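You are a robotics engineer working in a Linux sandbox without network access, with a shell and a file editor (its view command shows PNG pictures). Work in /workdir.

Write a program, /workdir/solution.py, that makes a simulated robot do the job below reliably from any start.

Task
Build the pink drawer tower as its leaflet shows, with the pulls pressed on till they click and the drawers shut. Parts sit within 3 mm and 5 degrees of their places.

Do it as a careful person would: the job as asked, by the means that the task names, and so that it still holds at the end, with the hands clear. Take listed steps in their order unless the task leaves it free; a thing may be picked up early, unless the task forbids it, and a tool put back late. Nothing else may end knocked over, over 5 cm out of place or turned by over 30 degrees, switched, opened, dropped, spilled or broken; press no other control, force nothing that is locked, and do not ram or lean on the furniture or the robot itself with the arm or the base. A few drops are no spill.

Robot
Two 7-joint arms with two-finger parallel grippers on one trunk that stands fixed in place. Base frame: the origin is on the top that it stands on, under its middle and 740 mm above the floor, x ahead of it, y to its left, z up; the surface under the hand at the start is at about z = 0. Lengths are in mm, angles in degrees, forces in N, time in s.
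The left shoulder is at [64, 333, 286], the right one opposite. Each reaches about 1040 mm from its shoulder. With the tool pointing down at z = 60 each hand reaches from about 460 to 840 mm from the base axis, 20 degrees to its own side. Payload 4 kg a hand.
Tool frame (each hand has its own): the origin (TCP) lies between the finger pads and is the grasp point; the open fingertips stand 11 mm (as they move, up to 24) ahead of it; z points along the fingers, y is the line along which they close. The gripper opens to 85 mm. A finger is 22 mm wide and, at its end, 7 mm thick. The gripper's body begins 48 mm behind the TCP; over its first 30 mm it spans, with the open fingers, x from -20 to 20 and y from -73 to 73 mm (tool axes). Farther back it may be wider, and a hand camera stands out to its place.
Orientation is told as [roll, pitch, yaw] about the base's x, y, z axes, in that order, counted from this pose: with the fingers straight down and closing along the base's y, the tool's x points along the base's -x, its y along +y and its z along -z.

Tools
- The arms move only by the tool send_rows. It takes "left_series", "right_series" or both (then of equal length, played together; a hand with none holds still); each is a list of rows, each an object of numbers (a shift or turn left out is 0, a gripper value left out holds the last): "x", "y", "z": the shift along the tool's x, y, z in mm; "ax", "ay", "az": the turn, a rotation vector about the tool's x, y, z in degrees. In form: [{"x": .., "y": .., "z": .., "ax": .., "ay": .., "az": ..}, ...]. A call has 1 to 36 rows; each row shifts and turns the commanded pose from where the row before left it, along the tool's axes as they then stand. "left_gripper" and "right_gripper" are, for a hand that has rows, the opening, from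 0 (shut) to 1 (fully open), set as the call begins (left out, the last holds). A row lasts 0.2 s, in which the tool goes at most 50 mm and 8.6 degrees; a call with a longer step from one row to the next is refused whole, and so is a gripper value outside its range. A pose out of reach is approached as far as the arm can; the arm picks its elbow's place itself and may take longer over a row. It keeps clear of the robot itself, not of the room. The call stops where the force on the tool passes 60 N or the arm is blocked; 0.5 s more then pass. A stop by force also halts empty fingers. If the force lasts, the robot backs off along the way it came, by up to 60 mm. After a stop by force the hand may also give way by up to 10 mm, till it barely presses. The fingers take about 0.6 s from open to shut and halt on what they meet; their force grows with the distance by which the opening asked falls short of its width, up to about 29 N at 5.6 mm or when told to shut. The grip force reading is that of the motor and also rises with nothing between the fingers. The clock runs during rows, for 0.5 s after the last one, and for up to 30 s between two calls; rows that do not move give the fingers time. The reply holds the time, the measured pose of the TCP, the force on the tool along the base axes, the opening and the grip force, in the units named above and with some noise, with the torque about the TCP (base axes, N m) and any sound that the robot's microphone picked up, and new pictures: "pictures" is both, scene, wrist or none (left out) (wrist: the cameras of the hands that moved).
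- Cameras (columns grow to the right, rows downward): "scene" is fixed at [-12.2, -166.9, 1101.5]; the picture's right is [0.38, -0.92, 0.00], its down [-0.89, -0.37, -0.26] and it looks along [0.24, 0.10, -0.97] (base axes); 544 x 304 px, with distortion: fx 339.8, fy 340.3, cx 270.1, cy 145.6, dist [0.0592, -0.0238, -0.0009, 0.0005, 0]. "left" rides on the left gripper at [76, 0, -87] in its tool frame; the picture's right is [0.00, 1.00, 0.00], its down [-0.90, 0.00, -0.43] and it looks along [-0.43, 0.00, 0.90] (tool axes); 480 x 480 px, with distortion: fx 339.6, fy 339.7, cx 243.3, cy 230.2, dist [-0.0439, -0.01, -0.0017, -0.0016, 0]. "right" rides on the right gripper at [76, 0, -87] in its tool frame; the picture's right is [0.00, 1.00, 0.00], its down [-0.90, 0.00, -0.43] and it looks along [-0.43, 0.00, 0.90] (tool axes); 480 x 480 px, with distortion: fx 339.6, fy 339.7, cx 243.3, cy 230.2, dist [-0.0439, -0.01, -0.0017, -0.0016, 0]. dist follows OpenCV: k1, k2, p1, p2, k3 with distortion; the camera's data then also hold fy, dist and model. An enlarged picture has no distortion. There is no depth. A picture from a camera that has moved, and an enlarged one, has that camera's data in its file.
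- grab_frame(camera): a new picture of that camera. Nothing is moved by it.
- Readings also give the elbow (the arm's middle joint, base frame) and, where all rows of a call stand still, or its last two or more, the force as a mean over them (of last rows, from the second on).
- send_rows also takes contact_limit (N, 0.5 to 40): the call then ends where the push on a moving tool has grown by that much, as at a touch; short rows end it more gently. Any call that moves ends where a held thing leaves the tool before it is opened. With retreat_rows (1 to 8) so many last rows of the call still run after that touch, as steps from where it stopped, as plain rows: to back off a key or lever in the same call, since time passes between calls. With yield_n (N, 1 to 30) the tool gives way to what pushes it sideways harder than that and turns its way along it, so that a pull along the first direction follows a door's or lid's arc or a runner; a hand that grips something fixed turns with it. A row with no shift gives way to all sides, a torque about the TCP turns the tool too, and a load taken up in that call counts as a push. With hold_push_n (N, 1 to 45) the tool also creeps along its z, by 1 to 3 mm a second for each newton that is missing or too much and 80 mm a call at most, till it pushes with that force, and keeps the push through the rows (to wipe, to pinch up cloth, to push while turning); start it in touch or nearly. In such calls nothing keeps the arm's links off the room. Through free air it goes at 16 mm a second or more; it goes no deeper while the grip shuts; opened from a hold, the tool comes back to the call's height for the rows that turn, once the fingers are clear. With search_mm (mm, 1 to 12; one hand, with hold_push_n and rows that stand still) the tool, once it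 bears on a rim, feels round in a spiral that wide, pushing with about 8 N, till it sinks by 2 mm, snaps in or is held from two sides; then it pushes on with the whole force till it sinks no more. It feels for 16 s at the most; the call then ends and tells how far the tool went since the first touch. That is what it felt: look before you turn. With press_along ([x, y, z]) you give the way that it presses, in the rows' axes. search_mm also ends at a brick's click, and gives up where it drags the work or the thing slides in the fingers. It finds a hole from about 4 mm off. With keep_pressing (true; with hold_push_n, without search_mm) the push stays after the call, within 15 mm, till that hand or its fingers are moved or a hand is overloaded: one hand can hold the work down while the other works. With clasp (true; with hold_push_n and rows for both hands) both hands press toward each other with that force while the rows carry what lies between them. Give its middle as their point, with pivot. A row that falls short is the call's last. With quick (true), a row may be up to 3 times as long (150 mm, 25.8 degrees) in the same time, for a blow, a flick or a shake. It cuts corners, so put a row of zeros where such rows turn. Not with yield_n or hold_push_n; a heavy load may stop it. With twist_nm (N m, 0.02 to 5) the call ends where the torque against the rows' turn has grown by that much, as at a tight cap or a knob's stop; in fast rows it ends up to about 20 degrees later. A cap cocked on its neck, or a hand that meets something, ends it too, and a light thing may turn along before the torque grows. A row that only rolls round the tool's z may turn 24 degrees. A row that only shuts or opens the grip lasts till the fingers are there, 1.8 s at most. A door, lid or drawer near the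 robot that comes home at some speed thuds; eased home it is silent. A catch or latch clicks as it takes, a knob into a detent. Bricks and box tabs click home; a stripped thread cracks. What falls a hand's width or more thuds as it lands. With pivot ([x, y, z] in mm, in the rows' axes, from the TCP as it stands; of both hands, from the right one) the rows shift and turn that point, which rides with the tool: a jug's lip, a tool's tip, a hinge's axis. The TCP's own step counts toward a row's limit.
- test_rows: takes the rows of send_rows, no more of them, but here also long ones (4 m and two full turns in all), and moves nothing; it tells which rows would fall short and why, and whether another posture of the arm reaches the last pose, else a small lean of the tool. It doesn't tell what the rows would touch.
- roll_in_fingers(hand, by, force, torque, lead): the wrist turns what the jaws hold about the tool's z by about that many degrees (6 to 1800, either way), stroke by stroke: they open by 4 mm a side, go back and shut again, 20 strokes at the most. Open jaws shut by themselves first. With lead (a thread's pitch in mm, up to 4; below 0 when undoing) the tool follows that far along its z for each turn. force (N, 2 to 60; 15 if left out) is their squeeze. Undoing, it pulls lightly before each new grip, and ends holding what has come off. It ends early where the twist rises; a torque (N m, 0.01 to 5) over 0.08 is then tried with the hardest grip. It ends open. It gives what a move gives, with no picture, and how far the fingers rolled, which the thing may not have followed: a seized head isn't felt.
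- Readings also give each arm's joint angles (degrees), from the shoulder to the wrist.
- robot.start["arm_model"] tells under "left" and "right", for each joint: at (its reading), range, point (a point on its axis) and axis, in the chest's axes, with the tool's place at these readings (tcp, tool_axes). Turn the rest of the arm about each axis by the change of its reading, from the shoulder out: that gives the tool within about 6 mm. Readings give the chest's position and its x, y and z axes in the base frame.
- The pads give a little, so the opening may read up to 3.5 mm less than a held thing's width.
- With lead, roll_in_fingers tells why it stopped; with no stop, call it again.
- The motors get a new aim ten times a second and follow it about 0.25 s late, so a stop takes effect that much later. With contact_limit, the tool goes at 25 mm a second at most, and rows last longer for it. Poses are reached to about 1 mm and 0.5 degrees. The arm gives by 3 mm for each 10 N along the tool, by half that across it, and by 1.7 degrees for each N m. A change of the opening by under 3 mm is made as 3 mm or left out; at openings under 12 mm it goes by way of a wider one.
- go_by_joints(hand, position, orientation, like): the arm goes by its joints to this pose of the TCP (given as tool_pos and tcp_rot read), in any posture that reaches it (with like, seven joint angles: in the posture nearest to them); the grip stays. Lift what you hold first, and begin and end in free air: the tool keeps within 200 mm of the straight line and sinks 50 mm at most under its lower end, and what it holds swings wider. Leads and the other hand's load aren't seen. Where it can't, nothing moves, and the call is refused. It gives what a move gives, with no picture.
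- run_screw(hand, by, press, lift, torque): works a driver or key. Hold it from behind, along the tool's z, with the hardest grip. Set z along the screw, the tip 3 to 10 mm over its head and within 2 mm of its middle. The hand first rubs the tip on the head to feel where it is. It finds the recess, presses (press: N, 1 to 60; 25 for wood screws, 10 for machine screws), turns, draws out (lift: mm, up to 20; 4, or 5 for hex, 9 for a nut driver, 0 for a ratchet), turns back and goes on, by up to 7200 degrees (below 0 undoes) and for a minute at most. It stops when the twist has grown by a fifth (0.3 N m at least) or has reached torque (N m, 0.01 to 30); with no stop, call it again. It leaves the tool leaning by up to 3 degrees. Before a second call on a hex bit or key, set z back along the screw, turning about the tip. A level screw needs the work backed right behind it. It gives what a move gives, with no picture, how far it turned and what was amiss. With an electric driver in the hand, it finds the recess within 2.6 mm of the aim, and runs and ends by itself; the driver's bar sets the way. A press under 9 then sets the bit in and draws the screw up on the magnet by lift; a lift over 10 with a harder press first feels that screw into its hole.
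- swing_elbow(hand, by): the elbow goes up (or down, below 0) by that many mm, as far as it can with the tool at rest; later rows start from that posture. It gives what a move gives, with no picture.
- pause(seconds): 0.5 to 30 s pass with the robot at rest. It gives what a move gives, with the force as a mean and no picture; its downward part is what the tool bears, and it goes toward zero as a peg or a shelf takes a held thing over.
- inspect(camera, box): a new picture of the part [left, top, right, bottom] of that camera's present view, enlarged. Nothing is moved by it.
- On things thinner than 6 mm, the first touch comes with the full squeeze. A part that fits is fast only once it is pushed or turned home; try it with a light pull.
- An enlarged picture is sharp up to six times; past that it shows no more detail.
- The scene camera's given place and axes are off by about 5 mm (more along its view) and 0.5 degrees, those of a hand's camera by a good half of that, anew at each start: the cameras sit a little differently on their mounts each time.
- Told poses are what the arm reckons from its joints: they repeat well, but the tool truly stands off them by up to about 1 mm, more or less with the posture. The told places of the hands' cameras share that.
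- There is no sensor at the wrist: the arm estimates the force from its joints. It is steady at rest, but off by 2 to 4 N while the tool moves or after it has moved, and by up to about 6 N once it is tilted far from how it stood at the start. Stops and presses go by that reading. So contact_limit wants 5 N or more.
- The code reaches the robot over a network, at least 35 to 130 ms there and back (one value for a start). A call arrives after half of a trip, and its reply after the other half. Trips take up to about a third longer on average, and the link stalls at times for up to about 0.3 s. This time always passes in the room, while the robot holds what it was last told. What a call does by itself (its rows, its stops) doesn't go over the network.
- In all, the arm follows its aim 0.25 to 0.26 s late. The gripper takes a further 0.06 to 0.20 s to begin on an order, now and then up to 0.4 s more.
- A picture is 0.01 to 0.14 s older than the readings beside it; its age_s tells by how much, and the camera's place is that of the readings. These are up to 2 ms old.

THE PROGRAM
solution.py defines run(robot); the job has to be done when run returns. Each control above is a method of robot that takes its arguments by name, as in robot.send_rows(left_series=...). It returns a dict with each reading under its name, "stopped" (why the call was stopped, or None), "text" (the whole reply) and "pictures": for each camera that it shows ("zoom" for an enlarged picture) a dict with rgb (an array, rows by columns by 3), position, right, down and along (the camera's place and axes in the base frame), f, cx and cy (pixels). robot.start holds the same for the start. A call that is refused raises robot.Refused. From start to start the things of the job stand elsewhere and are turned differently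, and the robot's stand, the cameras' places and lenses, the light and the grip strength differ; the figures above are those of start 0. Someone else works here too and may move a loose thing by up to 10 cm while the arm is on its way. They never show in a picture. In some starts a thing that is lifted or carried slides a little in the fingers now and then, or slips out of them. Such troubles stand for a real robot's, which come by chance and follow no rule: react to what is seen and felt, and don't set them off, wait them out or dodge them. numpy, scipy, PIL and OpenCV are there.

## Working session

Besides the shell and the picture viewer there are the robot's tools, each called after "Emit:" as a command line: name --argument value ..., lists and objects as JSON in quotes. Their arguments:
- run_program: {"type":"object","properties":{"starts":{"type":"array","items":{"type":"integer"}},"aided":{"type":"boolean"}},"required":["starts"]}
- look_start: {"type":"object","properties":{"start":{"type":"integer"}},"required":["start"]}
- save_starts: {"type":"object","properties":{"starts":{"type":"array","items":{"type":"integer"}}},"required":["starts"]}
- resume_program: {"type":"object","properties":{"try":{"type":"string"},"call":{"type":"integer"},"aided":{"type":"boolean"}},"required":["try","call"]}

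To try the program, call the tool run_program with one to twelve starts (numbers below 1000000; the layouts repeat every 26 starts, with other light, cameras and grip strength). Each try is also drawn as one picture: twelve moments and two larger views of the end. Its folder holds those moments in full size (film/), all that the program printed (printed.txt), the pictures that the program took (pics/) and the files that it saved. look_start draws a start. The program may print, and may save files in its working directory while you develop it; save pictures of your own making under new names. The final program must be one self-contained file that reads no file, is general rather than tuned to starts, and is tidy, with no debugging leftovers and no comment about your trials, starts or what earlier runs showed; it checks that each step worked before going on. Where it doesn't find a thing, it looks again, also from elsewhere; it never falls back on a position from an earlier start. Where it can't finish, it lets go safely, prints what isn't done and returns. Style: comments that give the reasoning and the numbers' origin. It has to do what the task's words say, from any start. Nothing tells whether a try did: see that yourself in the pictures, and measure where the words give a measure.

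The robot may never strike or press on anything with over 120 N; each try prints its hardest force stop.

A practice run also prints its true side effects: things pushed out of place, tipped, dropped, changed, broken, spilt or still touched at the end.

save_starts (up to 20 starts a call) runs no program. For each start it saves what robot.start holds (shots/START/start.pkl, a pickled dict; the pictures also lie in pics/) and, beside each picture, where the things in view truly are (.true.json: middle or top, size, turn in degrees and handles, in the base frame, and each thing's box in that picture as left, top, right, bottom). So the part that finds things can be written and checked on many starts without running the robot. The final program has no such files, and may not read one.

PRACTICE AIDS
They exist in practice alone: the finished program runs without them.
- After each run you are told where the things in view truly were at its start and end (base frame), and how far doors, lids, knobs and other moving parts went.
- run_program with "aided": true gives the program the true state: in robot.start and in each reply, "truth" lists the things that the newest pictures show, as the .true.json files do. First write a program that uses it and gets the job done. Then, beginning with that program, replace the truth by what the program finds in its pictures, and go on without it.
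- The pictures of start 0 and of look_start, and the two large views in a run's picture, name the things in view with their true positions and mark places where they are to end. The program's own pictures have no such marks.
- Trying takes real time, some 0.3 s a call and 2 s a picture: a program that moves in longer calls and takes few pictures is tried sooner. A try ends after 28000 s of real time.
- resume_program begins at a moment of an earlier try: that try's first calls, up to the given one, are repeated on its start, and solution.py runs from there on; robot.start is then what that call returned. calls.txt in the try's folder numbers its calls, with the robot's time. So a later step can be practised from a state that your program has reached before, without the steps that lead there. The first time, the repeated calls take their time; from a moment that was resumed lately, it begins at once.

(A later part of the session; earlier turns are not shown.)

```bash
cd /workdir && cat src/40_robot.py src/45_find.py
```

```text
# ------------------------------------------------------------------ the robot's own shape


def tool_at(heading, pitch):
    """The tool pointing down, its camera on the side away from `heading`; a pitch leans the camera towards the vertical."""
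    return turn(Z, heading) @ turn(Y, pitch) @ DOWN


def tip_ahead(opening):
    """How far the fingertips stand ahead of the TCP (found by touching the table)."""
    return float(np.interp(opening, [0, 12, 25, 38, 51, 68, 85], [24.2, 24.5, 24.0, 23.0, 20.8, 16.9, 11.0]))


def finger_boxes(opening, steps=((37, 50, 16), (50, 65, 20), (65, 80, 20), (80, 110, 20)), palm=48):
    """Pads, finger backs, their linkage and the palm, in the tool frame. The linkage comes in `steps`:
    from and to how far behind the fingertips, and half its thickness. The palm begins `palm` mm behind the TCP."""
    tip, half = tip_ahead(opening), opening / 2
    knuckle, crank = half + 32, 63 + 0.14 * opening
    boxes = []
    for k in (-1, 1):
        boxes += [[[-11, k * half, tip - 38], [11, k * (half + 7.5), tip]],
                  [[-8, k * (half + 7.5), tip - 38], [8, k * (half + 14), tip - 6]]]
        for z0, z1, wide in steps:
            outer = np.interp(z1, [45, 90], [knuckle, crank])
            inner = np.interp(z1, [42, 85], [half, min(half, 6)])
            boxes.append([[-wide, k * inner, tip - z1], [wide, k * outer, tip - z0]])
    boxes.append([[-20, -40, -78], [20, 40, -palm]])
    return np.sort(np.array(boxes, float), axis=1)


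def finger_blinds(opening):
    """What of the gripper hides things from its own camera, which sees past the slim outer links and the round palm."""
    return finger_boxes(opening, ((38, 43, 8), (43, 49, 13), (49, 56, 13), (56, 64, 13), (64, 74, 14), (74, 110, 16)), 57)


# The gripper's round body, the hand camera on its bracket, the wrist and the sensor housing on it.
WRIST_BOXES = np.array([[[-38, -27, -150], [38, 27, -78]], [[-27, -38, -150], [27, 38, -78]],
                        [[30, -17, -130], [98, 17, -78]], [[-46, -46, -350], [46, 46, -150]],
                        [[40, -48, -172], [80, 48, -130]]], float)

# The mast between the arms: its foot, its clamp and its pole, which leans backwards.
MAST_BOXES = np.array([[[-52, -52, 0], [52, 52, 70]], [[-125, -26, 70], [84, 26, 115]],
                       [[-90, -22, 115], [22, 22, 330]], [[-200, -22, 330], [-40, 22, 700]]], float)


class Chain:
    """One arm's joints, to know beforehand what it reaches and where its links go."""

    def __init__(self, model, chest):
        self.at, self.range = np.array(model['at']), np.array(model['range'])
        self.points, self.axes = apply(chest, model['point']), unit(np.array(model['axis']) @ chest[:3, :3].T)
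        home = shift(*model['tcp'])
        home[:3, :3] = np.array(model['tool_axes']).T
        self.home = tidy(chest @ home)
        self.handed = np.sign(self.axes[6] @ self.home[:3, 2])  # the arms' joints count opposite ways
        self.shoulder = np.r_[self.points[0, :2], self.points[1, 2]]

    def forward(self, q):
        """For rows of joint angles: the joints' points and axes, and the tool's pose."""
        R, t = np.tile(np.eye(3), (len(q), 1, 1)), np.zeros((len(q), 3))
        points, axes = [], []
        for point, axis, angle in zip(self.points, self.axes, (q - self.at).T):
            points.append(R @ point + t)
            axes.append(R @ axis)
            R = R @ Rotation.from_rotvec(angle[:, None] * axis, degrees=True).as_matrix()
            t = points[-1] - R @ point
        tool = np.tile(np.eye(4), (len(q), 1, 1))
        tool[:, :3, :3], tool[:, :3, 3] = R @ self.home[:3, :3], R @ self.home[:3, 3] + t
        return np.stack(points, 1), np.stack(axes, 1), tool

    def solve(self, goals):
        """Joint angles with the elbow straight up (joint 3 at 0), and by how many degrees each stays clear of its ends."""
        goals = np.asarray(goals)
        wrist = goals[:, :3, 3] - 310 * goals[:, :3, 2] - self.shoulder
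        q = np.tile([0.0, 30, 0, 90, 0, 60, 0], (len(goals), 1))
        q[:, 0] = np.degrees(np.arctan2(wrist[:, 1], wrist[:, 0])) * np.sign(self.axes[0, 2])
        free = [0, 1, 3, 4, 5]
        for _ in range(24):
            points, axes, tool = self.forward(q)
            ahead = tool[:, None, :3, 2]
            miss = np.c_[goals[:, :3, 3] - tool[:, :3, 3], 300 * (goals[:, :3, 2] - tool[:, :3, 2])]
            J = np.concatenate([np.cross(axes, tool[:, None, :3, 3] - points), 300 * np.cross(axes, ahead)], -1)[:, free]
            step = np.degrees(np.linalg.solve(J @ J.transpose(0, 2, 1) + 50 * np.eye(5), J @ miss[..., None])[..., 0])
            q[:, free] += step * np.minimum(1, 20 / np.maximum(abs(step).max(1, keepdims=True), 1e-9))
            if abs(step).max() < 0.05:
                break
        roll = np.arctan2(dot(np.cross(tool[:, :3, 0], goals[:, :3, 0]), axes[:, 6]), dot(tool[:, :3, 0], goals[:, :3, 0]))
        q[:, 6] = np.degrees(roll)
        return q, np.where(norm(miss) < 3, self.slack(q), -norm(miss))

    def track(self, q, poses):
        """The joint angles at each of the poses, from each row of q on. Rows move the joints as little as can be,
        so the elbow drifts aside as the hand turns."""
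        q, out = np.array(q, float, ndmin=2), []
        for pose in poses:
            for _ in range(2):
                points, axes, tool = self.forward(q)
                twist = Rotation.from_matrix(pose[:3, :3] @ tool[:, :3, :3].transpose(0, 2, 1)).as_rotvec()
                miss = np.c_[pose[:3, 3] - tool[:, :3, 3], twist]
                J = np.concatenate([np.cross(axes, tool[:, None, :3, 3] - points), axes], -1).transpose(0, 2, 1)
                q = q + np.degrees(np.linalg.pinv(J) @ miss[..., None])[..., 0]
            out.append(q)
        return np.stack(out, 1)

    def postures(self, pose):
        """Joint angles for one pose with the elbow straight up, and ever farther to either side."""
        out = [self.solve([pose])[0][0]]
        for side in (-1, 1):
            q = out[0]
            for _ in range(3):
                points, axes, tool = (a[0] for a in self.forward(q[None]))
                J = np.c_[np.cross(axes, tool[:3, 3] - points), axes].T
                idle = np.linalg.svd(J)[2][-1]
                q = self.track(q + 16 * side * idle * np.sign(idle[2]), [pose])[0, 0]
                out.append(q)
        return np.array(out)[[0, 1, 4, 2, 5, 3, 6]]

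    def slack(self, q):
        """By how many degrees the joints stay clear of their ends."""
        slack = np.minimum(q - self.range[:, 0], self.range[:, 1] - q)
        slack[:, 3] = np.minimum(slack[:, 3], (q[:, 3] - 12) / 2)  # a stretched elbow has no reach to spare
        slack[:, 5] = np.minimum(slack[:, 5], q[:, 5] - 5)  # and a straight wrist can't turn every way
        return slack.min(1)

    def spine(self, q):
        """Points along the middle of the arm from its foot to its fingers; all of it lies within 55 mm of them."""
        points, _, tool = self.forward(np.atleast_2d(q))
        hand = [tool[:, :3, :3] @ point + tool[:, :3, 3] for point in ([50, 0, -120], [0, 0, -20])]
        ends = [points[:, 0] * [1, 1, 0]] + [points[:, k] for k in (1, 3, 5, 6)] + hand
        return np.concatenate([np.linspace(a, b, 8, axis=1) for a, b in zip(ends, ends[1:])], 1)

    def polar(self, pose):
        """Bearing from the shoulder, distance from it and height."""
        x, y = pose[:2, 3] - self.shoulder[:2]
        return np.array([np.degrees(np.arctan2(y, x)), np.hypot(x, y), pose[2, 3]])

    def at_polar(self, pose, bearing, radius, z):
        pose = pose.copy()
        pose[:3, 3] = apply(flat(*self.shoulder[:2], z, bearing), [radius, 0, 0])
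        return pose

    def swing(self, a, b, roll):
        """Poses from a to b round the shoulder; the hand turns the way that the last joint, now at `roll`, allows."""
        q = self.solve([a, b])[0]
        q[0, 6] = roll + wrap(q[0, 6] - roll)
        start, end = self.polar(a), self.polar(b)
        way = np.hypot(np.radians(end[0] - start[0]) * max(start[1], end[1]), norm(end[1:] - start[1:]))
        turns = abs(q[1] - q[0])
        steps = int(max(way / 30, turns.max() / 8, (turns @ [1, 0, 0, 0, 1, 0, 1] + norm(rotvec(inv(a) @ b))) / 16)) + 1
        shares = np.arange(1, steps) / steps
        tools = self.forward(q[0] + shares[:, None] * (q[1] - q[0]))[2] if steps > 1 else []
        return [self.at_polar(tool, *(start + s * (end - start))) for tool, s in zip(tools, shares)] + [b]


# ------------------------------------------------------------------ moving


class Setback(Exception):
    """A step didn't work out, but may at another try."""


class NoWay(Setback):
    """An arm can't get somewhere; nothing has been touched."""


class Impasse(Exception):
    """The job can't be finished."""


def between(a, b, mm, degrees):
    """Poses on the straight way from a to b (b included), with steps no longer than given."""
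    rv = rotvec(inv(a) @ b)
    n = int(max(1, np.ceil(norm(b[:3, 3] - a[:3, 3]) / mm), np.ceil(norm(rv) / degrees)))
    return [shift(*(b[:3, 3] - a[:3, 3]) * k / n) @ a @ turn(rv * k / n) for k in range(1, n + 1)]


class Arm:
    """One arm: its readings, and the pose last commanded, on which rows build."""

    def __init__(self, rig, name):
        self.rig, self.name = rig, name
        start = rig.robot.start
        chest = shift(*start['chest position'])
        chest[:3, :3] = np.array(start['chest axes']).T
        self.chain = Chain(start['arm_model'][name], chest)
        self.aim, self.mount = self.pose, np.eye(4)
        self.held, self.grasp, self.width = None, None, None  # the part in the hand, its pose there and its width
        self.sample = Picture(start['pictures'][name])
        self.told_camera = inv(self.pose) @ self.sample.told

    def reading(self, key):
        return np.array(self.rig.reply[f'{self.name}_{key}'], float)

    @property
    def pose(self):
        T = shift(*self.reading('tool_pos'))
        T[:3, :3] = Rotation.from_euler('xyz', self.reading('tcp_rot'), degrees=True).as_matrix()
        return T @ DOWN

    @property
    def opening(self):
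        return float(self.reading('gripper_width'))

    @property
    def joints(self):
        return self.reading('joint angles')

    @property
    def arrived(self):
        miss = six_of(inv(self.pose) @ self.aim)
        return norm(miss[:3]) < 5 and norm(miss[3:]) < 3

    @property
    def camera(self):
        """The camera's pose in the tool frame."""
        return self.told_camera @ self.mount

    @property
    def points(self):
        """Points on the hand and on what it holds, in the tool frame; an empty hand gets room to open and shut."""
        if self.held:
            return np.vstack([finger_points(self.width), WRIST_POINTS, apply(self.grasp, self.held.shape.edges[::2, :3])])
        return np.vstack([finger_points(14), finger_points(50), finger_points(85), WRIST_POINTS])

    @property
    def air(self):
        """How far to keep over things on the way; a load may have slid down in the fingers."""
        return 28.0 if self.held else 15.0

    def blinds(self, pose, load=True):
        """What of the hand and its load may stand in a camera's view."""
        fingers = [(pose, finger_blinds(self.width if self.held else self.opening))]
        return fingers + [(pose @ self.grasp, self.held.shape.boxes)] if self.held and load else fingers

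    def send(self, poses, opening=None, **options):
        """Plays the poses as rows. Returns why the arm stopped, or None."""
        if opening is not None:
            options[f'{self.name}_gripper'] = float(np.clip(opening / 85, 0, 1))
        poses = [p for a, b in zip([self.aim] + poses, poses) for p in between(a, b, 48, 8.4)]
        for first in range(0, len(poses), 36):
            rows = []
            for pose in poses[first:first + 36]:
                step = np.round(six_of(inv(self.aim) @ pose), 3)
                rows.append(dict(zip(('x', 'y', 'z', 'ax', 'ay', 'az'), map(float, step))))
                self.aim = tidy(self.aim @ nudge(step))
            stopped = self.rig.call('send_rows', **{f'{self.name}_series': rows}, **options)
            if stopped or 'hold_push_n' in options:
                self.aim = self.pose
            if stopped:
                return stopped
        return None

    def line(self, goal, mm=25.0, **options):
        return self.send(between(self.aim, goal, mm, 7.0), **options)

    def slide(self, by, mm=25.0, **options):
        return self.line(shift(*by) @ self.aim, mm, **options)

    def settle(self, goal, mm=0.35, degrees=0.3):
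        """The joints have play, so the aim is shifted till the reading meets the goal.
        Returns whether the hand is free; if it stays farther behind than the play allows, it rests on something."""
        limit = min((self.pose - self.aim)[2, 3] + 2.2, 4.0)
        for _ in range(4):
            miss = six_of(inv(self.pose) @ goal)
            if (self.pose - self.aim)[2, 3] > limit:
                return False
            if norm(miss[:3]) < mm and norm(miss[3:]) < degrees:
                break
            self.send([self.aim @ nudge(0.8 * miss)] * 2)
        return True

    def fingers(self, opening):
        """The fingers need 0.6 s and may start 0.6 s late; the call itself adds 0.5 s."""
        return self.send([self.aim] * 4, opening)

    def let_go(self):
        part, self.held = self.held, None
        part.pose = self.pose @ self.grasp
        return part

    def snap(self, box=None):
        """A picture of the whole view, or an enlarged one of a box in it."""
        robot = self.rig.robot
        if box is None:
            data = robot.grab_frame(camera=self.name)['pictures'][self.name]
        else:
            data = robot.inspect(camera=self.name, box=[int(v) for v in box])['pictures']['zoom']
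        picture = Picture(data, self.mount, self.blinds(self.pose) + [(np.eye(4), self.rig.trunk)])
        picture.arm = self
        return picture

    def foresee(self, pose):
        """What the camera would have in view with the tool at this pose."""
        picture = copy.copy(self.sample)
        picture.told, picture.mount = pose @ self.told_camera, self.mount
        picture.blinds = self.blinds(pose)
        return picture


class Rig:
    """The robot with its last readings."""

    def __init__(self, robot):
        self.robot, self.reply, self.heard = robot, robot.start, ''
        self.arms = [Arm(self, 'left'), Arm(self, 'right')]
        feet = [[[x - 50, y - 50, 0], [x + 50, y + 50, 350]] for x, y, _ in (arm.chain.shoulder for arm in self.arms)]
        self.trunk = np.r_[feet, MAST_BOXES]

    def call(self, name, **arguments):
        self.reply = getattr(self.robot, name)(**arguments)
        self.heard += str(self.reply.get('heard') or '')
        log_call(self, name, arguments)  # dev
        for arm in self.arms:
            if arm.held and (arm.opening < 0.3 * arm.width or 'left the tool' in str(self.reply['stopped'])):
                arm.aim = arm.pose
                part = arm.let_go()
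                part.lost = True
                raise Setback(f'the {part.kind} slipped out of the fingers')
        return self.reply['stopped']

    @property
    def free_arms(self):
        return [arm for arm in self.arms if not arm.held]

    def other(self, arm):
        return self.arms[arm is self.arms[0]]


# ------------------------------------------------------------------ finding the parts

KIT = dict(base=1, wall=6, drawer=3, pull=3, divider=3, shelf=2, top=1, cup=1)


def lying(kind, rotation):
    """The pose of a part that is turned so and touches the table."""
    return shift(z=-apply(rotation, SHAPES[kind].hull)[:, 2].min()) @ rotation


# The ways in which the parts lie about. Walls stand in a rack 8 mm high and dividers in slots 4 mm above the table.
# A pull leans on its stem (30 degrees follow from its sizes) or stands on its flat back.
RESTS = {kind: [np.eye(4)] for kind in SHAPES}
RESTS.update(wall=[shift(z=8)], divider=[shift(z=4)], pull=[lying('pull', turn(X, a)) for a in (30.4, -90)])

# The ways in which a part can be laid on the bare table to be taken anew.
STOPS = {**RESTS, 'wall': [np.eye(4)], 'divider': [np.eye(4)]}

# More such ways, for a part that has fallen over and takes two quarter turns to set upright.
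# Stood on its stem, a pull falls forward.
HALFWAYS = dict(wall=[(Y, 90), (Y, -90)], drawer=[(X, -90)], pull=[(X, 0), (X, 90)], cup=[(X, 90)])

# All ways in which a part may lie after a fall.
FALLS = dict(wall=[(Z, 0), (Y, 90), (Y, -90)], divider=[(Z, 0), (X, 90), (X, -90)], cup=[(X, 90), (X, 180)],
             drawer=[(Y, 90), (Y, -90), (X, -90), (X, 180)], pull=[(X, 180), (Y, 90), (Y, -90), (X, 90)])
ALL_RESTS = {kind: RESTS[kind] + [lying(kind, turn(*way)) for way in FALLS.get(kind, [])] for kind in SHAPES}


class Part:
    def __init__(self, kind, pose):
        self.kind, self.shape, self.pose = kind, SHAPES[kind], pose
        self.seat = None  # where it is built in
        self.lost = False  # whether its pose is only a guess
        self.match = 0.0  # the share of its edges that the search for it found

    @property
    def members(self):
        return [(self.shape, np.eye(4))]

    @property
    def solid(self):
        return self.pose, self.shape.boxes

    @property
    def middle(self):
        return apply(self.pose, self.shape.middle)

    @property
    def top(self):
        return apply(self.pose, self.shape.hull)[:, 2].max()

    @property
    def bottom(self):
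        return apply(self.pose, self.shape.hull)[:, 2].min()

    def lies(self, rests):
        """Whether it lies in one of these ways, and so on no other part."""
        return any(np.all(abs(self.pose[2] - rest[2]) < [0.03, 0.03, 0.03, 1.5]) for rest in rests[self.kind])

    def overlaps(self, other):
        """Whether the two fill the same space, as two readings of one thing do."""
        return any(np.mean(box_distance(apply(inv(b.pose) @ a.pose, a.shape.edges[::3, :3]), b.shape.bounds[None]) < -0.5) > 0.1
                   for a, b in ((self, other), (other, self))) or norm(self.middle - other.middle) < 10


def as_it_lies(part):
    """The part's pose, turned as it is, with its middle over the origin and touching the table."""
    return shift(*-part.middle[:2], -part.bottom) @ part.pose


def members_of(parts, pose):
    """Parts that move as one, with their places in the frame `pose`."""
    return [(part.shape, inv(pose) @ part.pose) for part in parts]


def steepness(picture, points):
    """The cosine of the angle between the view and the vertical."""
    return unit(picture.pose[:3, 3] - points)[..., 2]


def best_views(pictures, part, count):
    """The pictures that show the part most fully and most steeply."""
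    points = apply(part.pose, part.shape.edges[::5, :3])
    worth = np.array([p.shows(points)[1].mean() ** 3 * steepness(p, part.middle) ** 2 for p in pictures])
    return [pictures[k] for k in np.argsort(-worth)[:count] if worth[k] > 0.2]


def plan_view(pictures, colour, level, corner, cells, cell):
    """A map of a colour at some height, rows along y; the steeper a view, the more it counts."""
    total, weight = np.zeros((2, cells[1], cells[0]), np.float32)
    for picture in pictures:
        uv, shown = picture.ground(level, corner, cells, cell)
        total += shown * cv2.remap(picture.colour(colour), uv, None, cv2.INTER_LINEAR)
        weight += shown
    return total / np.maximum(weight, 1e-3)


def stencil(kind, pose, cell):
    """The part seen from above, counting for it, in a border of 6 mm that counts against it."""
    shape = SHAPES[kind]
    half = int(norm(apply(pose, shape.edges[:, :3])[:, :2]).max() / cell) + 5
    mask = np.zeros((2 * half + 1,) * 2, np.uint8)
    for box in apply(pose, corners(shape.boxes)):
        fill(mask, box[:, :2] / cell + half, 1)
    border = cv2.dilate(mask, disc(6 / cell)) - mask
    return np.float32(mask / mask.sum() - border / border.sum())


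def hunches(kind, rest, pictures, low, high, cell=2.0):
    """Poses between the corners low and high at which the kind's colour has its outline, the likeliest first."""
    shape = SHAPES[kind]
    level = np.percentile(apply(rest, shape.edges[:, :3])[:, 2], 60)
    view = plan_view(pictures, shape.colour, level, low, np.int32((high - low) / cell), cell)
    yaws = np.arange(0, 180, 6) if shape.radius > 35 else [0]
    best, which = np.full(view.shape, -1, np.float32), np.zeros(view.shape)
    for yaw in yaws:
        score = cv2.filter2D(view, -1, stencil(kind, turn(Z, yaw) @ rest, cell), borderType=cv2.BORDER_CONSTANT)
        which[score > best], best = yaw, np.maximum(best, score)
    rows, cols = np.nonzero((best > 0.22) & (best >= ndimage.maximum_filter(best, int(40 / cell))))
    return [flat(low[0] + cell * c, low[1] + cell * r, 0, which[r, c]) @ rest
            for r, c in sorted(zip(rows, cols), key=lambda rc: -best[rc])[:KIT[kind] + 4]]


def levelled(part, rest):
    """The part's pose tipped into a way of resting, with its middle over the same spot."""
    level = turn(Z, yaw_of(part.pose @ inv(rest))) @ rest
    return shift(*(part.middle - apply(level, part.shape.middle))[:2]) @ level


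def settled(part, floor=0.0):
    """The pose of the part in the nearest way of resting on the table or on a `floor` over it, unless it leans on something."""
    pose, middle = part.pose, part.shape.middle
    if part.kind == 'pull' and pose[2, 2] > 0.95 and part.bottom < 3:  # it can't stand on its stem
        return levelled(part, RESTS['pull'][0])
    if part.kind == 'cup' and abs(pose[2, 2]) < 0.98:  # a cup may be rolled at will, so its x is made level
        pose = pose @ turn(Z, np.degrees(np.arctan2(-pose[2, 0], pose[2, 1])))
    rests = [shift(z=z) @ rest for rest in ALL_RESTS[part.kind] for z in (0, floor)]
    for rest in sorted(rests, key=lambda r: abs(apply(r, middle)[2] - part.middle[2])):
        if rest[2, :3] @ pose[2, :3] > np.cos(np.radians(6)) and abs(apply(rest, middle)[2] - part.middle[2]) < 4:
            return levelled(Part(part.kind, pose), rest)
    return shift(z=-part.bottom * (part.bottom < 3)) @ pose


def fit_resting(part, pictures, others=(), reach=6.0, angle=4.0, play=(0.05, 0.05), count=1):
    """Fits a part that has kept its way of lying, but for the `play` in its height and its tilt."""
    step, prior = max(1.5, reach / 8), settled(part)
    spans = {0: (reach, step), 1: (reach, step)}
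    if play[0] > 2:
        spans[2] = (2 * play[0], play[0] / 2)
    if part.kind != 'cup' or abs(prior[2, 2]) < 0.98:
        spans[5] = (angle, max(70 / part.shape.radius, angle / 12))
    axes = shift(*apply(prior, part.shape.middle))
    return best_fit(part.members, prior, pictures, (20, 20, play[0], play[1], play[1], 20), others, axes, spans, count)


def turnings(part):
    """The part's pose turned in all ways that look alike from above."""
    upright = part.pose[2, 2] > 0.98 and part.kind != 'pull'
    pivot, ends = (part.pose[:3, 3], [0]) if upright else (part.middle, [0, 180])
    yaws = dict(wall=ends, divider=ends, cup=ends, pull=range(0, 360, 45)).get(part.kind, range(0, 360, 90))
    return [Part(part.kind, shift(*pivot) @ turn(Z, yaw) @ shift(*-pivot) @ part.pose) for yaw in yaws]


def wood_around(part, picture):
    """How much of what surrounds the part in a picture is wood. The leaflets' prints of parts are surrounded by paper."""
    uv, shown = picture.shows(np.c_[circle(*part.middle[:2], part.shape.radius + 10, 48), np.zeros(48)])
    return sample(picture.colour('board'), uv[shown]).mean() if shown.any() else 0.0


def confirm(part, pictures, doubt):
    """Moves a hunch onto the part and gives the merit of that; 0 if the pictures don't bear it out."""
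    views, angle = best_views(pictures, part, 3), 24 if part.kind == 'pull' else 4
    if not views or np.mean([wood_around(part, view) for view in views]) < 0.25:
        return 0
    fits = [max((fit_resting(p, views[:1], reach=6 + part.shape.radius / 8, angle=angle) for p in turnings(part)), key=merit)]
    if fits[0].match < 0.33:
        return 0
    part.pose = fits[0].pose
    # The cameras' mounts may be off, so each picture gets a fit of its own. A print on a leaflet
    # stands higher than the table, so that the views disagree on its place.
    fits += [fit_resting(part, [view], reach=doubt) for view in views[1:]]
    agree = [norm(apply(f.pose, part.shape.middle) - part.middle) < doubt + 2 for f in fits]
    part.match = np.mean(np.multiply(agree, [f.match for f in fits]))
    return np.mean(np.multiply(agree, [merit(f) for f in fits])) if part.match > 0.3 else 0


def search(kinds, pictures, known, doubt=6.0, rests=RESTS):
    """Parts of these kinds that the pictures show besides the known ones, no more than the kit has."""
    spots = np.array([p.on_level(p.size * [0.5, 0.35], 0)[:2] for p in pictures])
    low, high = np.maximum(spots.min(0) - 220, [-40, -1000]), spots.max(0) + 220
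    guesses = [Part(kind, pose) for kind in kinds for rest in rests[kind] for pose in hunches(kind, rest, pictures, low, high)]
    guesses = [(confirm(part, pictures, doubt), part) for part in guesses if not any(map(part.overlaps, known))]
    found = []
    for worth, part in sorted(guesses, key=lambda g: -g[0]):
        wanted = sum(p.kind == part.kind for p in known + found) < KIT[part.kind]
        if worth > 0 and wanted and not any(map(part.overlaps, known + found)):
            found.append(part)
    return found


def find_board(dividers, pictures):
    """The board has the table's colour, so it is looked for by its edges, round the dividers that stand in it."""
    middle = np.mean([d.pose[:3, 3] for d in dividers], axis=0)
    boards = [Part('board', flat(*middle[:2], 0, yaw_of(dividers[0].pose) + yaw)) for yaw in (0, 180)]
    fits = [fit_resting(board, best_views(pictures, board, 3), [d.solid for d in dividers]) for board in boards]
    return Part('board', max(fits, key=merit).pose)
```

```bash
cd /workdir && cat src/50_world.py src/55_grips.py
```

```text
# ------------------------------------------------------------------ what stands where
# The hands come and go from above, so a map of heights tells all that they may meet.


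class Relief:
    """How high things that are no parts may stand on each spot: the leaflets, the other kit, the room's walls.
    Wherever a picture saw the table or a part, its line of sight is free; what no line has passed counts as taken."""

    CORNER, CELLS, CELL, UNSEEN = np.array([-200.0, -1100.0]), (240, 440), 5.0, 2000.0
    LEVELS = (300, 245, 200, 165, 135, 110, 90, 72, 56, 42, 30, 20, 11, 0)

    def __init__(self, rig):
        self.heights = np.full(self.CELLS[::-1], self.UNSEEN, np.float32)
        self.measured = self.distances = None
        # The robot hides the table on its own side, where nothing else stands.
        y = [arm.chain.shoulder[1] for arm in rig.arms]
        self.clear(np.array([[x, side] for x in (-200, 120) for side in (min(y) - 100, max(y) + 100)]), 0)

    def cells(self, points):
        return (points[..., :2] - self.CORNER) / self.CELL

    def clear(self, outline, height):
        limit = np.full_like(self.heights, self.UNSEEN)
        fill(limit, self.cells(outline), height)
        self.heights = np.minimum(self.heights, limit)

    def carve(self, picture, parts, doubt=1):
        """`doubt` is by how many pixels the camera's place may be off."""
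        def solid(colour):
            return cv2.morphologyEx(np.uint8(picture.colour(colour) > 0.5), cv2.MORPH_CLOSE, disc(1))

        def covers(part, margin):
            mask, box = np.zeros(picture.rgb.shape[:2], np.uint8), part.shape.bounds + np.outer([-1, 1], [margin, margin, 0])
            local = apply(inv(picture.pose) @ part.pose, corners(box))
            if local[:, 2].min() > 10:
                fill(mask, picture.pixel(local), 1)
            return mask

        # The height at which each pixel's line of sight ends.
        ends = np.where(cv2.morphologyEx(solid('table'), cv2.MORPH_OPEN, disc(3)), 0, self.UNSEEN).astype(np.float32)
        for part in parts:
            layers = [(cv2.dilate(solid(part.shape.colour), disc(4)) & covers(part, 4), part.top - 2)]
            if part.kind in ('wall', 'divider'):  # their wooden racks are 12 mm high at most
                layers.append((cv2.dilate(solid('board'), disc(2)) & covers(part, 70 if part.kind == 'divider' else 25), 10))
            for mask, height in layers:
                ends = np.where(mask, np.minimum(ends, height), ends).astype(np.float32)
        ends = cv2.dilate(ends, disc(doubt))
        for level in self.LEVELS:
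            uv, weight = picture.ground(level, self.CORNER, self.CELLS, self.CELL)
            free = (weight > 0.005) & (cv2.remap(ends, uv, None, cv2.INTER_NEAREST) <= level)
            self.heights[free] = np.minimum(self.heights[free], level)
        # What is less than 100 mm wide is no wall of the room, and nothing on the table is taller than a leaflet.
        wide = cv2.morphologyEx(np.uint8(self.heights == self.UNSEEN), cv2.MORPH_OPEN, disc(50 / self.CELL))
        self.heights = np.where(wide, self.heights, np.minimum(self.heights, self.LEVELS[0]))

    def from_walls(self, points):
        """How far points are from the room's walls, the leaflets and what has not been seen."""
        if self.measured is not self.heights:
            self.measured, seen = self.heights, np.uint8(self.heights < self.UNSEEN)
            self.distances = self.CELL * cv2.distanceTransform(seen, cv2.DIST_L2, cv2.DIST_MASK_PRECISE)
        return sample(self.distances, self.cells(points))

    def covers(self, picture):
        """The pixels whose lines of sight may end on something that is no part."""
        uv = np.stack(np.meshgrid(*(np.arange(2, n, 4) for n in picture.size)), -1)
        hit = np.any([sample(self.heights, self.cells(picture.on_level(uv, z))) > z + 10 for z in (0, 40, 90, 150)], axis=0)
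        return cv2.resize(np.uint8(hit), tuple(picture.size), interpolation=cv2.INTER_NEAREST)

    def near_table(self, point):
        """Whether any table has been seen within 60 mm of the point."""
        col, row = np.int32(self.cells(point))
        return self.heights[row - 12:row + 13, col - 12:col + 13].min() == 0

    def clear_under(self, part, margin=4.0, height=0.0):
        box = part.shape.bounds + np.outer([-1, 1], [margin] * 3)
        self.clear(apply(part.pose, corners(box)), height)

    @contextlib.contextmanager
    def shaved(self, parts, cells):
        """The map errs on the safe side. For a while, so many cells are taken off all that it shows near these parts."""
        heights, near = self.heights, np.zeros(self.heights.shape, np.uint8)
        for part in parts if cells else ():
            fill(near, self.cells(circle(*part.middle[:2], part.shape.radius + 80)), 1)
            self.clear_under(part, 3 * cells, max(part.bottom, 0))
        self.heights = np.where(near, np.minimum(self.heights, cv2.erode(heights, disc(cells))), heights)
        try:
            yield
        finally:
            self.heights = heights


class Terrain:
    """The heights of everything in a square, and how far points stand above them."""

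    def __init__(self, solids, centre, half, cell, relief=None):
        self.corner, self.cell, self.maps = np.asarray(centre[:2], float) - half, cell, {}
        self.heights = np.zeros((int(2 * half / cell),) * 2, np.float32)
        boxes = [box for pose, boxes in solids for box in apply(pose, corners(boxes))]
        for box in sorted(boxes, key=lambda b: b[:, 2].max()):
            fill(self.heights, (box[:, :2] - self.corner) / cell, box[:, 2].max())
        if relief:
            to_relief = np.c_[np.eye(2) * cell, self.corner - relief.CORNER] / relief.CELL
            rest = cv2.morphologyEx(relief.heights, cv2.MORPH_CLOSE, np.ones((2, 2)))
            rest = cv2.warpAffine(rest, to_relief, self.heights.shape, flags=cv2.INTER_NEAREST | cv2.WARP_INVERSE_MAP,
                                  borderValue=relief.UNSEEN)
            self.heights = np.maximum(self.heights, rest)

    def headroom(self, poses, points, margin):
        """For each pose: how far its points stay above all that lies within `margin` of them sideways.
        Below zero, that much of each thing's rim doesn't count."""
        if margin not in self.maps:
            self.maps[margin] = (cv2.dilate if margin >= 0 else cv2.erode)(self.heights, disc(abs(margin) / self.cell))
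        poses = np.float32(poses).reshape(-1, 4, 4)
        x, y, z = np.moveaxis(poses[:, :3, :3] @ np.float32(points.T) + poses[:, :3, 3:], 1, 0)
        col, row = (np.clip(np.int32((v - np.float32(c)) / np.float32(self.cell) + 0.5), 0, len(self.heights) - 1)
                    for v, c in zip((x, y), self.corner))
        return (z - self.maps[margin][row, col]).min(1)


class World:
    """The parts, loose or built in, and all else that the hands must keep off."""

    def __init__(self, rig):
        self.rig, self.relief = rig, Relief(rig)
        self.parts, self.tower = [], []

    @property
    def loose(self):
        held = [arm.held for arm in self.rig.arms]
        return [p for p in self.parts if p not in self.tower and p not in held and not p.lost]

    def riders(self, part):
        """A part with all that is built into it."""
        return [part] + [rider for p in self.parts if p.seat and p.seat.host is part for rider in self.riders(p)]

    def built_in(self, part):
        """The same without a part that has yet to pass its check."""
        return [p for p in self.riders(part) if p in self.tower]

    def move(self, part, pose):
        motion = pose @ inv(part.pose)
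        for rider in self.riders(part):
            rider.pose = tidy(motion @ rider.pose)

    def known(self, skip=()):
        return [p for p in self.loose + self.tower if p not in skip]

    def solids(self, skip=()):
        return [p.solid for p in self.known(skip)]

    def elbow_room(self, arm, q):
        """The air between the arm and the room's walls; it is 65 mm thick up to the elbow and 50 mm at the wrist."""
        return (self.relief.from_walls(arm.chain.spine(q)[:, 8:32]) - np.interp(np.arange(24), [9, 15], [65, 50])).min(1)

    def reach(self, arm, poses):
        """Joint angles for the poses, and their slack; 2 mm of elbow room beyond the first 10 count as one degree."""
        q, slack = arm.chain.solve(poses)
        return q, np.minimum(slack, (self.elbow_room(arm, q) - 10) / 2)

    def free_spots(self, part):
        """Bare spots of the table on which to lay a part down: roomy, off the tower and within easy reach of both arms."""
        terrain = self.terrain(skip=[part])
        room = terrain.cell * cv2.distanceTransform(np.uint8(terrain.heights < 12), cv2.DIST_L2, 5) - part.shape.radius
        bare = terrain.cell * cv2.distanceTransform(np.uint8(terrain.heights == 0), cv2.DIST_L2, 5) > part.shape.radius
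        rows, cols = np.nonzero(bare & (room > 12))
        spots = np.c_[cols, rows] * terrain.cell + terrain.corner
        stretch = [abs(norm(spots - arm.chain.shoulder[:2]) - 470) for arm in self.rig.arms]
        worth = np.minimum(room[rows, cols], 70) - np.maximum(np.max(stretch, 0) - 150, 0) / 8 - np.min(stretch, 0) / 20
        fit = (spots[:, 0] > 170) & (norm(spots - self.tower[0].pose[:2, 3]) > 120 + part.shape.radius)
        while fit.any():
            best = spots[fit][worth[fit].argmax()]
            yield best
            fit &= norm(spots - best) > 120

    def terrain(self, centre=(400, 0), half=900.0, cell=4.0, skip=()):
        return Terrain(self.solids(skip) + [(np.eye(4), self.rig.trunk)], centre, half, cell, self.relief)

    def floor(self, part):
        """The height of what lies under a part's middle."""
        return float(self.terrain(part.middle, 3.0, 1.0, [part]).heights.max())


# ------------------------------------------------------------------ choosing a grip

# Where a part can be pinched: a frame whose y is the closing line, the half sizes of what lies between the pads,
# and a bonus for holding it near its middle.
PINCHES = dict(
    base=[(flat(0, 54.5, 13), (11, 1.5, 5), 0)],
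    wall=[(flat(0, 0, 17, 90), (19, 6, 17), 0)],
    drawer=[(flat(0, -52.6, 22), (11, 1.4, 8), 0), (flat(0, 52.6, 22), (11, 1.4, 8), -0.1), (flat(0, 0, 18, 90), (19, 38, 12), 0)]
    + [(flat(k * 36.6, y, 22, 90), (11, 1.4, 8), -0.2) for k in (-1, 1) for y in (-18, 18)],
    divider=[(flat(0, 0, 17), (15, 1.5, 8), 0)],
    shelf=[(flat(k * 37.75, 0, 4, 90), (15, 13.25, 4), 0) for k in (-1, 1)]
    + [(flat(0, -46.25, 4), (11, 9.75, 4), -0.2), (flat(0, 44.25, 4), (11, 11.75, 4), -0.3)],
    top=[(flat(0, -4.5, 11), (11, 9.2, 5), 0), (flat(0, 21.2, 11), (11, 34.8, 5), -0.1),
         (flat(0, -49.2, 11), (15, 6.8, 5), -0.4)],
    pull=[(flat(0, -1, 5.25, 90), (6.5, 13, 5.25), 0), (flat(0, -5, 5.25), (5, 10.5, 5.25), -0.2)],
    cup=[(flat(0, 0, 36, yaw), (2, 21, 12), 0) for yaw in range(0, 180, 30)])

# Poorer pinches for parts that have fallen over: a frame and half sizes as above, and the spots (x, z) in that frame to which
# a corner of the pads may reach. Those that close along a part's length let the hand turn it upright; the others only move it.
MAKESHIFTS = dict(
    wall=[(flat(0, y, 41), (1, 3, 6.5), (-4.5, 4.5), (3, 5, 7, 9)) for y in (-PEG_Y, PEG_Y)]
    + [(shift(z=17) @ turn(X, 90), (6, 17, 19), (-4, 4), (-11, 11))],
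    divider=[(flat(0, 0, 12.5, 90), (1.3, 34.5, 12.5), (-0.4, 0.4), (-11, 5, 7, 9, 11)),
             (shift(z=12.5) @ turn(X, 90), (15, 12.5, 1.3), (-11, 11), (-0.4, 0.4))],
    drawer=[(shift(z=15) @ turn(X, 90), (38, 15, 54), (-24, 24), (-40, 40))],
    cup=[(flat(0, 0, 24, 90), (2, 21, 24), (-14, -8, 8, 14), (-12, -6, 0, 6, 12))])


def opening_for(width):
    """5 mm of air on either side; under 12 mm the fingers would first swing wider."""
    return float(np.clip(width + 10, 14, 85))


@functools.cache
def finger_points(opening):
    boxes = finger_boxes(opening)
    slim = boxes[:, 1, 2] > tip_ahead(opening) - 20
    return np.vstack([skin(boxes[slim], 4), skin(boxes[~slim], 9)])


WRIST_POINTS = skin(WRIST_BOXES, 16)


@dataclasses.dataclass
class Grips:
    """Tool poses in a part's frame, each with the width gripped and a cost that grows as the pads' area shrinks."""
    poses: np.ndarray
    widths: np.ndarray
    costs: np.ndarray

    @staticmethod
    def of(rows):
        return Grips(*map(np.array, zip(*rows)))


def face_points(half_x, half_z):
    return np.stack(np.meshgrid(np.linspace(-half_x, half_x, 21), [0], np.linspace(-half_z, half_z, 21)), -1).reshape(-1, 3)


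def proper_grips(kind):
    """The pads lie flat whichever way the tool leans about the closing line."""
    for frame, (half_x, half_y, half_z), bonus in PINCHES[kind]:
        face, full = face_points(half_x, half_z), min(1, 11 / half_x) * min(1, 9 / half_z)
        offsets = dict(pull=np.arange(-12, 13, 2), cup=[0]).get(kind, [0, 11 - half_x, half_x - 11] if half_x > 11 else [0])
        for lean, side, offset in itertools.product(np.arange(0, 360, 7.5), (0, 180), offsets):
            tool = turn(Y, lean) @ DOWN @ turn(Z, side) @ shift(offset)
            local = apply(inv(tool), face)
            depths = local[abs(local[:, 0]) <= 11, 2]
            for tip in np.arange(min(depths.max(), depths.min() + 20), depths.min() + 3.5, -max(0.8, half_z / 8)):
                share = np.sum(depths <= tip) / len(face) / full
                if share > 0.22:
                    cost = 0.01 * abs(offset) - bonus - np.log(min(share, 1))
                    yield frame @ tool @ shift(z=tip - tip_ahead(2 * half_y)), 2 * half_y, cost


def makeshift_grips(kind):
    for frame, (half_x, half_y, half_z), xs, zs in MAKESHIFTS.get(kind, []):
        for lean, side, edge, x, z in itertools.product(np.arange(0, 360, 7.5), (0, 180), (-11, 11), xs, zs):
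            tip = shift(x, 0, z) @ turn(Y, lean) @ DOWN @ turn(Z, side) @ shift(edge)
            local = apply(inv(tip), face_points(half_x, half_z))
            area = 4 * half_x * half_z * np.mean((abs(local[:, 0]) <= 11) & (abs(local[:, 2] + 15) <= 15))
            if area > 2.5:
                yield frame @ tip @ shift(z=-tip_ahead(2 * half_y)), 2 * half_y, 3 + 0.5 * np.log(200 / area)


@functools.cache
def grips_of(kind, makeshift=False):
    return Grips.of([*proper_grips(kind), *(makeshift_grips(kind) if makeshift else ())])


def rough_grips(part):
    """Grips across a small part's outline, however it lies; it may turn in them, so they only serve to get it into the open."""
    hull = apply(part.pose, part.shape.hull)
    for yaw, pitch, cant in itertools.product(range(0, 360, 15), (0, -20, 20), (0, -15, 15)):
        tool = shift(*hull.mean(0)) @ tool_at(yaw, pitch) @ turn(X, cant)
        local = apply(inv(tool), hull)
        width, middle = 2.0 * round(np.ptp(local[:, 1]) / 2), (local[:, 1].min() + local[:, 1].max()) / 2
        for offset, tip in itertools.product((0, -5, 5), (6, 4, 2, 0)):
            cost = 3 + (abs(offset) - tip + width) / 10
            yield inv(part.pose) @ tool @ shift(offset, middle, tip - tip_ahead(width)), width, cost


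def lean_of(tools):
    return np.degrees(np.arccos(np.clip(-tools[..., 2, 2], -1, 1)))


def drawn_back(tools):
    """The tool poses 25 mm back along the way that fingers come to a part: from above, but parallel to their pads."""
    across, out = tools[..., :3, 1], tools.copy()
    out[..., :3, 3] += 25 * unit(Z - across * across[..., 2:])
    return out


def room_costs(world, part, pose, grips, widths):
    """How well a hand can come to a part at some pose with each grip.
    Infinite where it would come within 1.5 mm of something; less room than 4, 10 or 25 mm costs a little."""
    tools, around = pose @ grips, world.terrain(pose[:3, 3], 330, 1.0, [part])
    cost, back = np.where(lean_of(tools) < 61, (lean_of(tools) / 35) ** 2, np.inf), drawn_back(tools)
    ways = unit((back - tools)[:, :3, 3])
    _, firsts, groups = np.unique(np.c_[widths, np.round(12 * ways)], axis=0, return_index=True, return_inverse=True)
    for group, first in enumerate(firsts):
        shut, apart = finger_points(widths[first]), finger_points(opening_for(widths[first]))
        tips = shut[shut[:, 2] > shut[:, 2].max() - 1]
        # The part itself is mapped as the fingers meet it, and raised out of the map's floor.
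        slope = np.degrees(np.arccos(min(1, ways[first, 2])))
        level = shift(z=400) @ turn(unit(np.cross(ways[first], Z)), slope) @ shift(*-pose[:3, 3])
        itself = Terrain([(level @ pose, part.shape.boxes)], (0, 0), 150, 1.0)
        tests = [(around, tools, tips, 1.5, 0.8, np.inf), (itself, level @ tools, apart, 1.5, 0.8, np.inf),
                 (around, tools, apart, 1.5, 0.8, np.inf), (around, tools, shut, 1.5, 0.8, np.inf),
                 (around, tools, WRIST_POINTS, 8, 6, np.inf), (around, tools, WRIST_POINTS, 25, 20, 0.4),
                 (around, tools, apart, 4, 0.8, 0.4), (around, tools, apart, 10, 0.8, 0.15)]
        if ways[first, 2] < 0.995:
            tests += [(around, back, apart, 1.5, 0.8, np.inf), (around, back, WRIST_POINTS, 8, 6, np.inf)]
        for terrain, poses, points, margin, air, fine in tests:
            open_ones = np.flatnonzero((groups.ravel() == group) & np.isfinite(cost))
            for some in np.array_split(open_ones, len(open_ones) // 300 + 1):
                cost[some] += np.where(terrain.headroom(poses[some], points, margin) < air, fine, 0)
    return cost


def reach_cost(world, arm, tools):
    """Infinite for poses out of the arm's reach, there or 50 mm higher; being near a joint's end costs a little."""
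    rounded = np.round(tools.reshape(-1, 16) / ([0.01, 0.01, 0.01, 12] * 4))  # poses within 12 mm are worked out only once
    _, first, back = np.unique(rounded, axis=0, return_index=True, return_inverse=True)
    room = np.minimum(*(world.reach(arm, shift(z=z) @ tools[first])[1] for z in (0, 50)))[back.ravel()]
    return np.where(room > 4, 0.8 * np.maximum(1 - room / 20, 0) ** 2, np.inf)


def grip_costs(world, part, pose, grips, fit=True):
    """For each arm and each grip: the cost of holding the part at this pose. Only the grips that are `fit` are tried."""
    costs = np.full((2, len(grips.poses)), np.inf)
    some = np.flatnonzero(fit & (lean_of(pose @ grips.poses) < 61))
    room = room_costs(world, part, pose, grips.poses[some], grips.widths[some])
    some, room = some[np.isfinite(room)], room[np.isfinite(room)]
    if len(some):
        costs[:, some] = [room + reach_cost(world, arm, pose @ grips.poses[some]) for arm in world.rig.arms]
    return costs


class Seat:
    """Where a part is to go: `place` in the frame of the part `host`, or on the table if that is None.
    It meets its guides `entry` mm above, and belongs to a `step` of the leaflet."""

    def __init__(self, place, host=None, entry=0.0, step=None):
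        self.place, self.host, self.entry, self.step = place, host, entry, step

    @property
    def goal(self):
        return self.host.pose @ self.place if self.host else self.place

    def miss(self, pose):
        """The shift and the turn by which a pose is off."""
        return six_of(inv(self.goal) @ pose)


@dataclasses.dataclass
class Plan:
    """Which arm takes which part by which grip (the tool's pose on the part), and to which seat."""
    arm: Arm
    part: Part
    grip: np.ndarray
    width: float
    seat: Seat
    cost: float


def plan_move(world, part, grips, seats, stops=(), shunned=()):
    """The first move on a part's best way to one of the seats, or None. On the way it may be laid down at up to three
    of the stops and be taken anew. Grips like those of the `shunned` plans cost more."""
    fit = bool(stops) | np.any([lean_of(seat.goal @ grips.poses) < 61 for seat in seats], axis=0)
    here = grip_costs(world, part, part.pose, grips, fit) + grips.costs
    if np.isinf(here).all():
        return None
    for old in (plan for plan in shunned if plan.part is part):
        alike = (np.einsum('nij,ij->n', grips.poses[:, :3, :3], old.grip[:3, :3]) > 2.8) & (grips.widths == old.width)
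        here[world.rig.arms.index(old.arm)] += 1.5 * alike
    fit = bool(stops) | np.isfinite(here).any(0)
    # A poor grip counts twice at a seat, where the part has to keep its place in the fingers.
    ends = ways = [(seat, grip_costs(world, part, seat.goal, grips, fit) + grips.costs * (grips.costs > 2)) for seat in seats]
    halts = [(stop, grip_costs(world, part, stop.goal, grips)) for stop in stops]
    for _ in range(3):
        onward = np.min([costs for _, costs in ways], axis=0) + grips.costs
        ways = ends + [(stop, costs + 2 + (costs + onward).min()) for stop, costs in halts]
    seat, total = min(((seat, here + costs) for seat, costs in ways), key=lambda way: way[1].min())
    if np.isinf(total).all():
        return None
    side, k = np.unravel_index(total.argmin(), total.shape)
    return Plan(world.rig.arms[side], part, grips.poses[k], grips.widths[k], seat, total.min())
```

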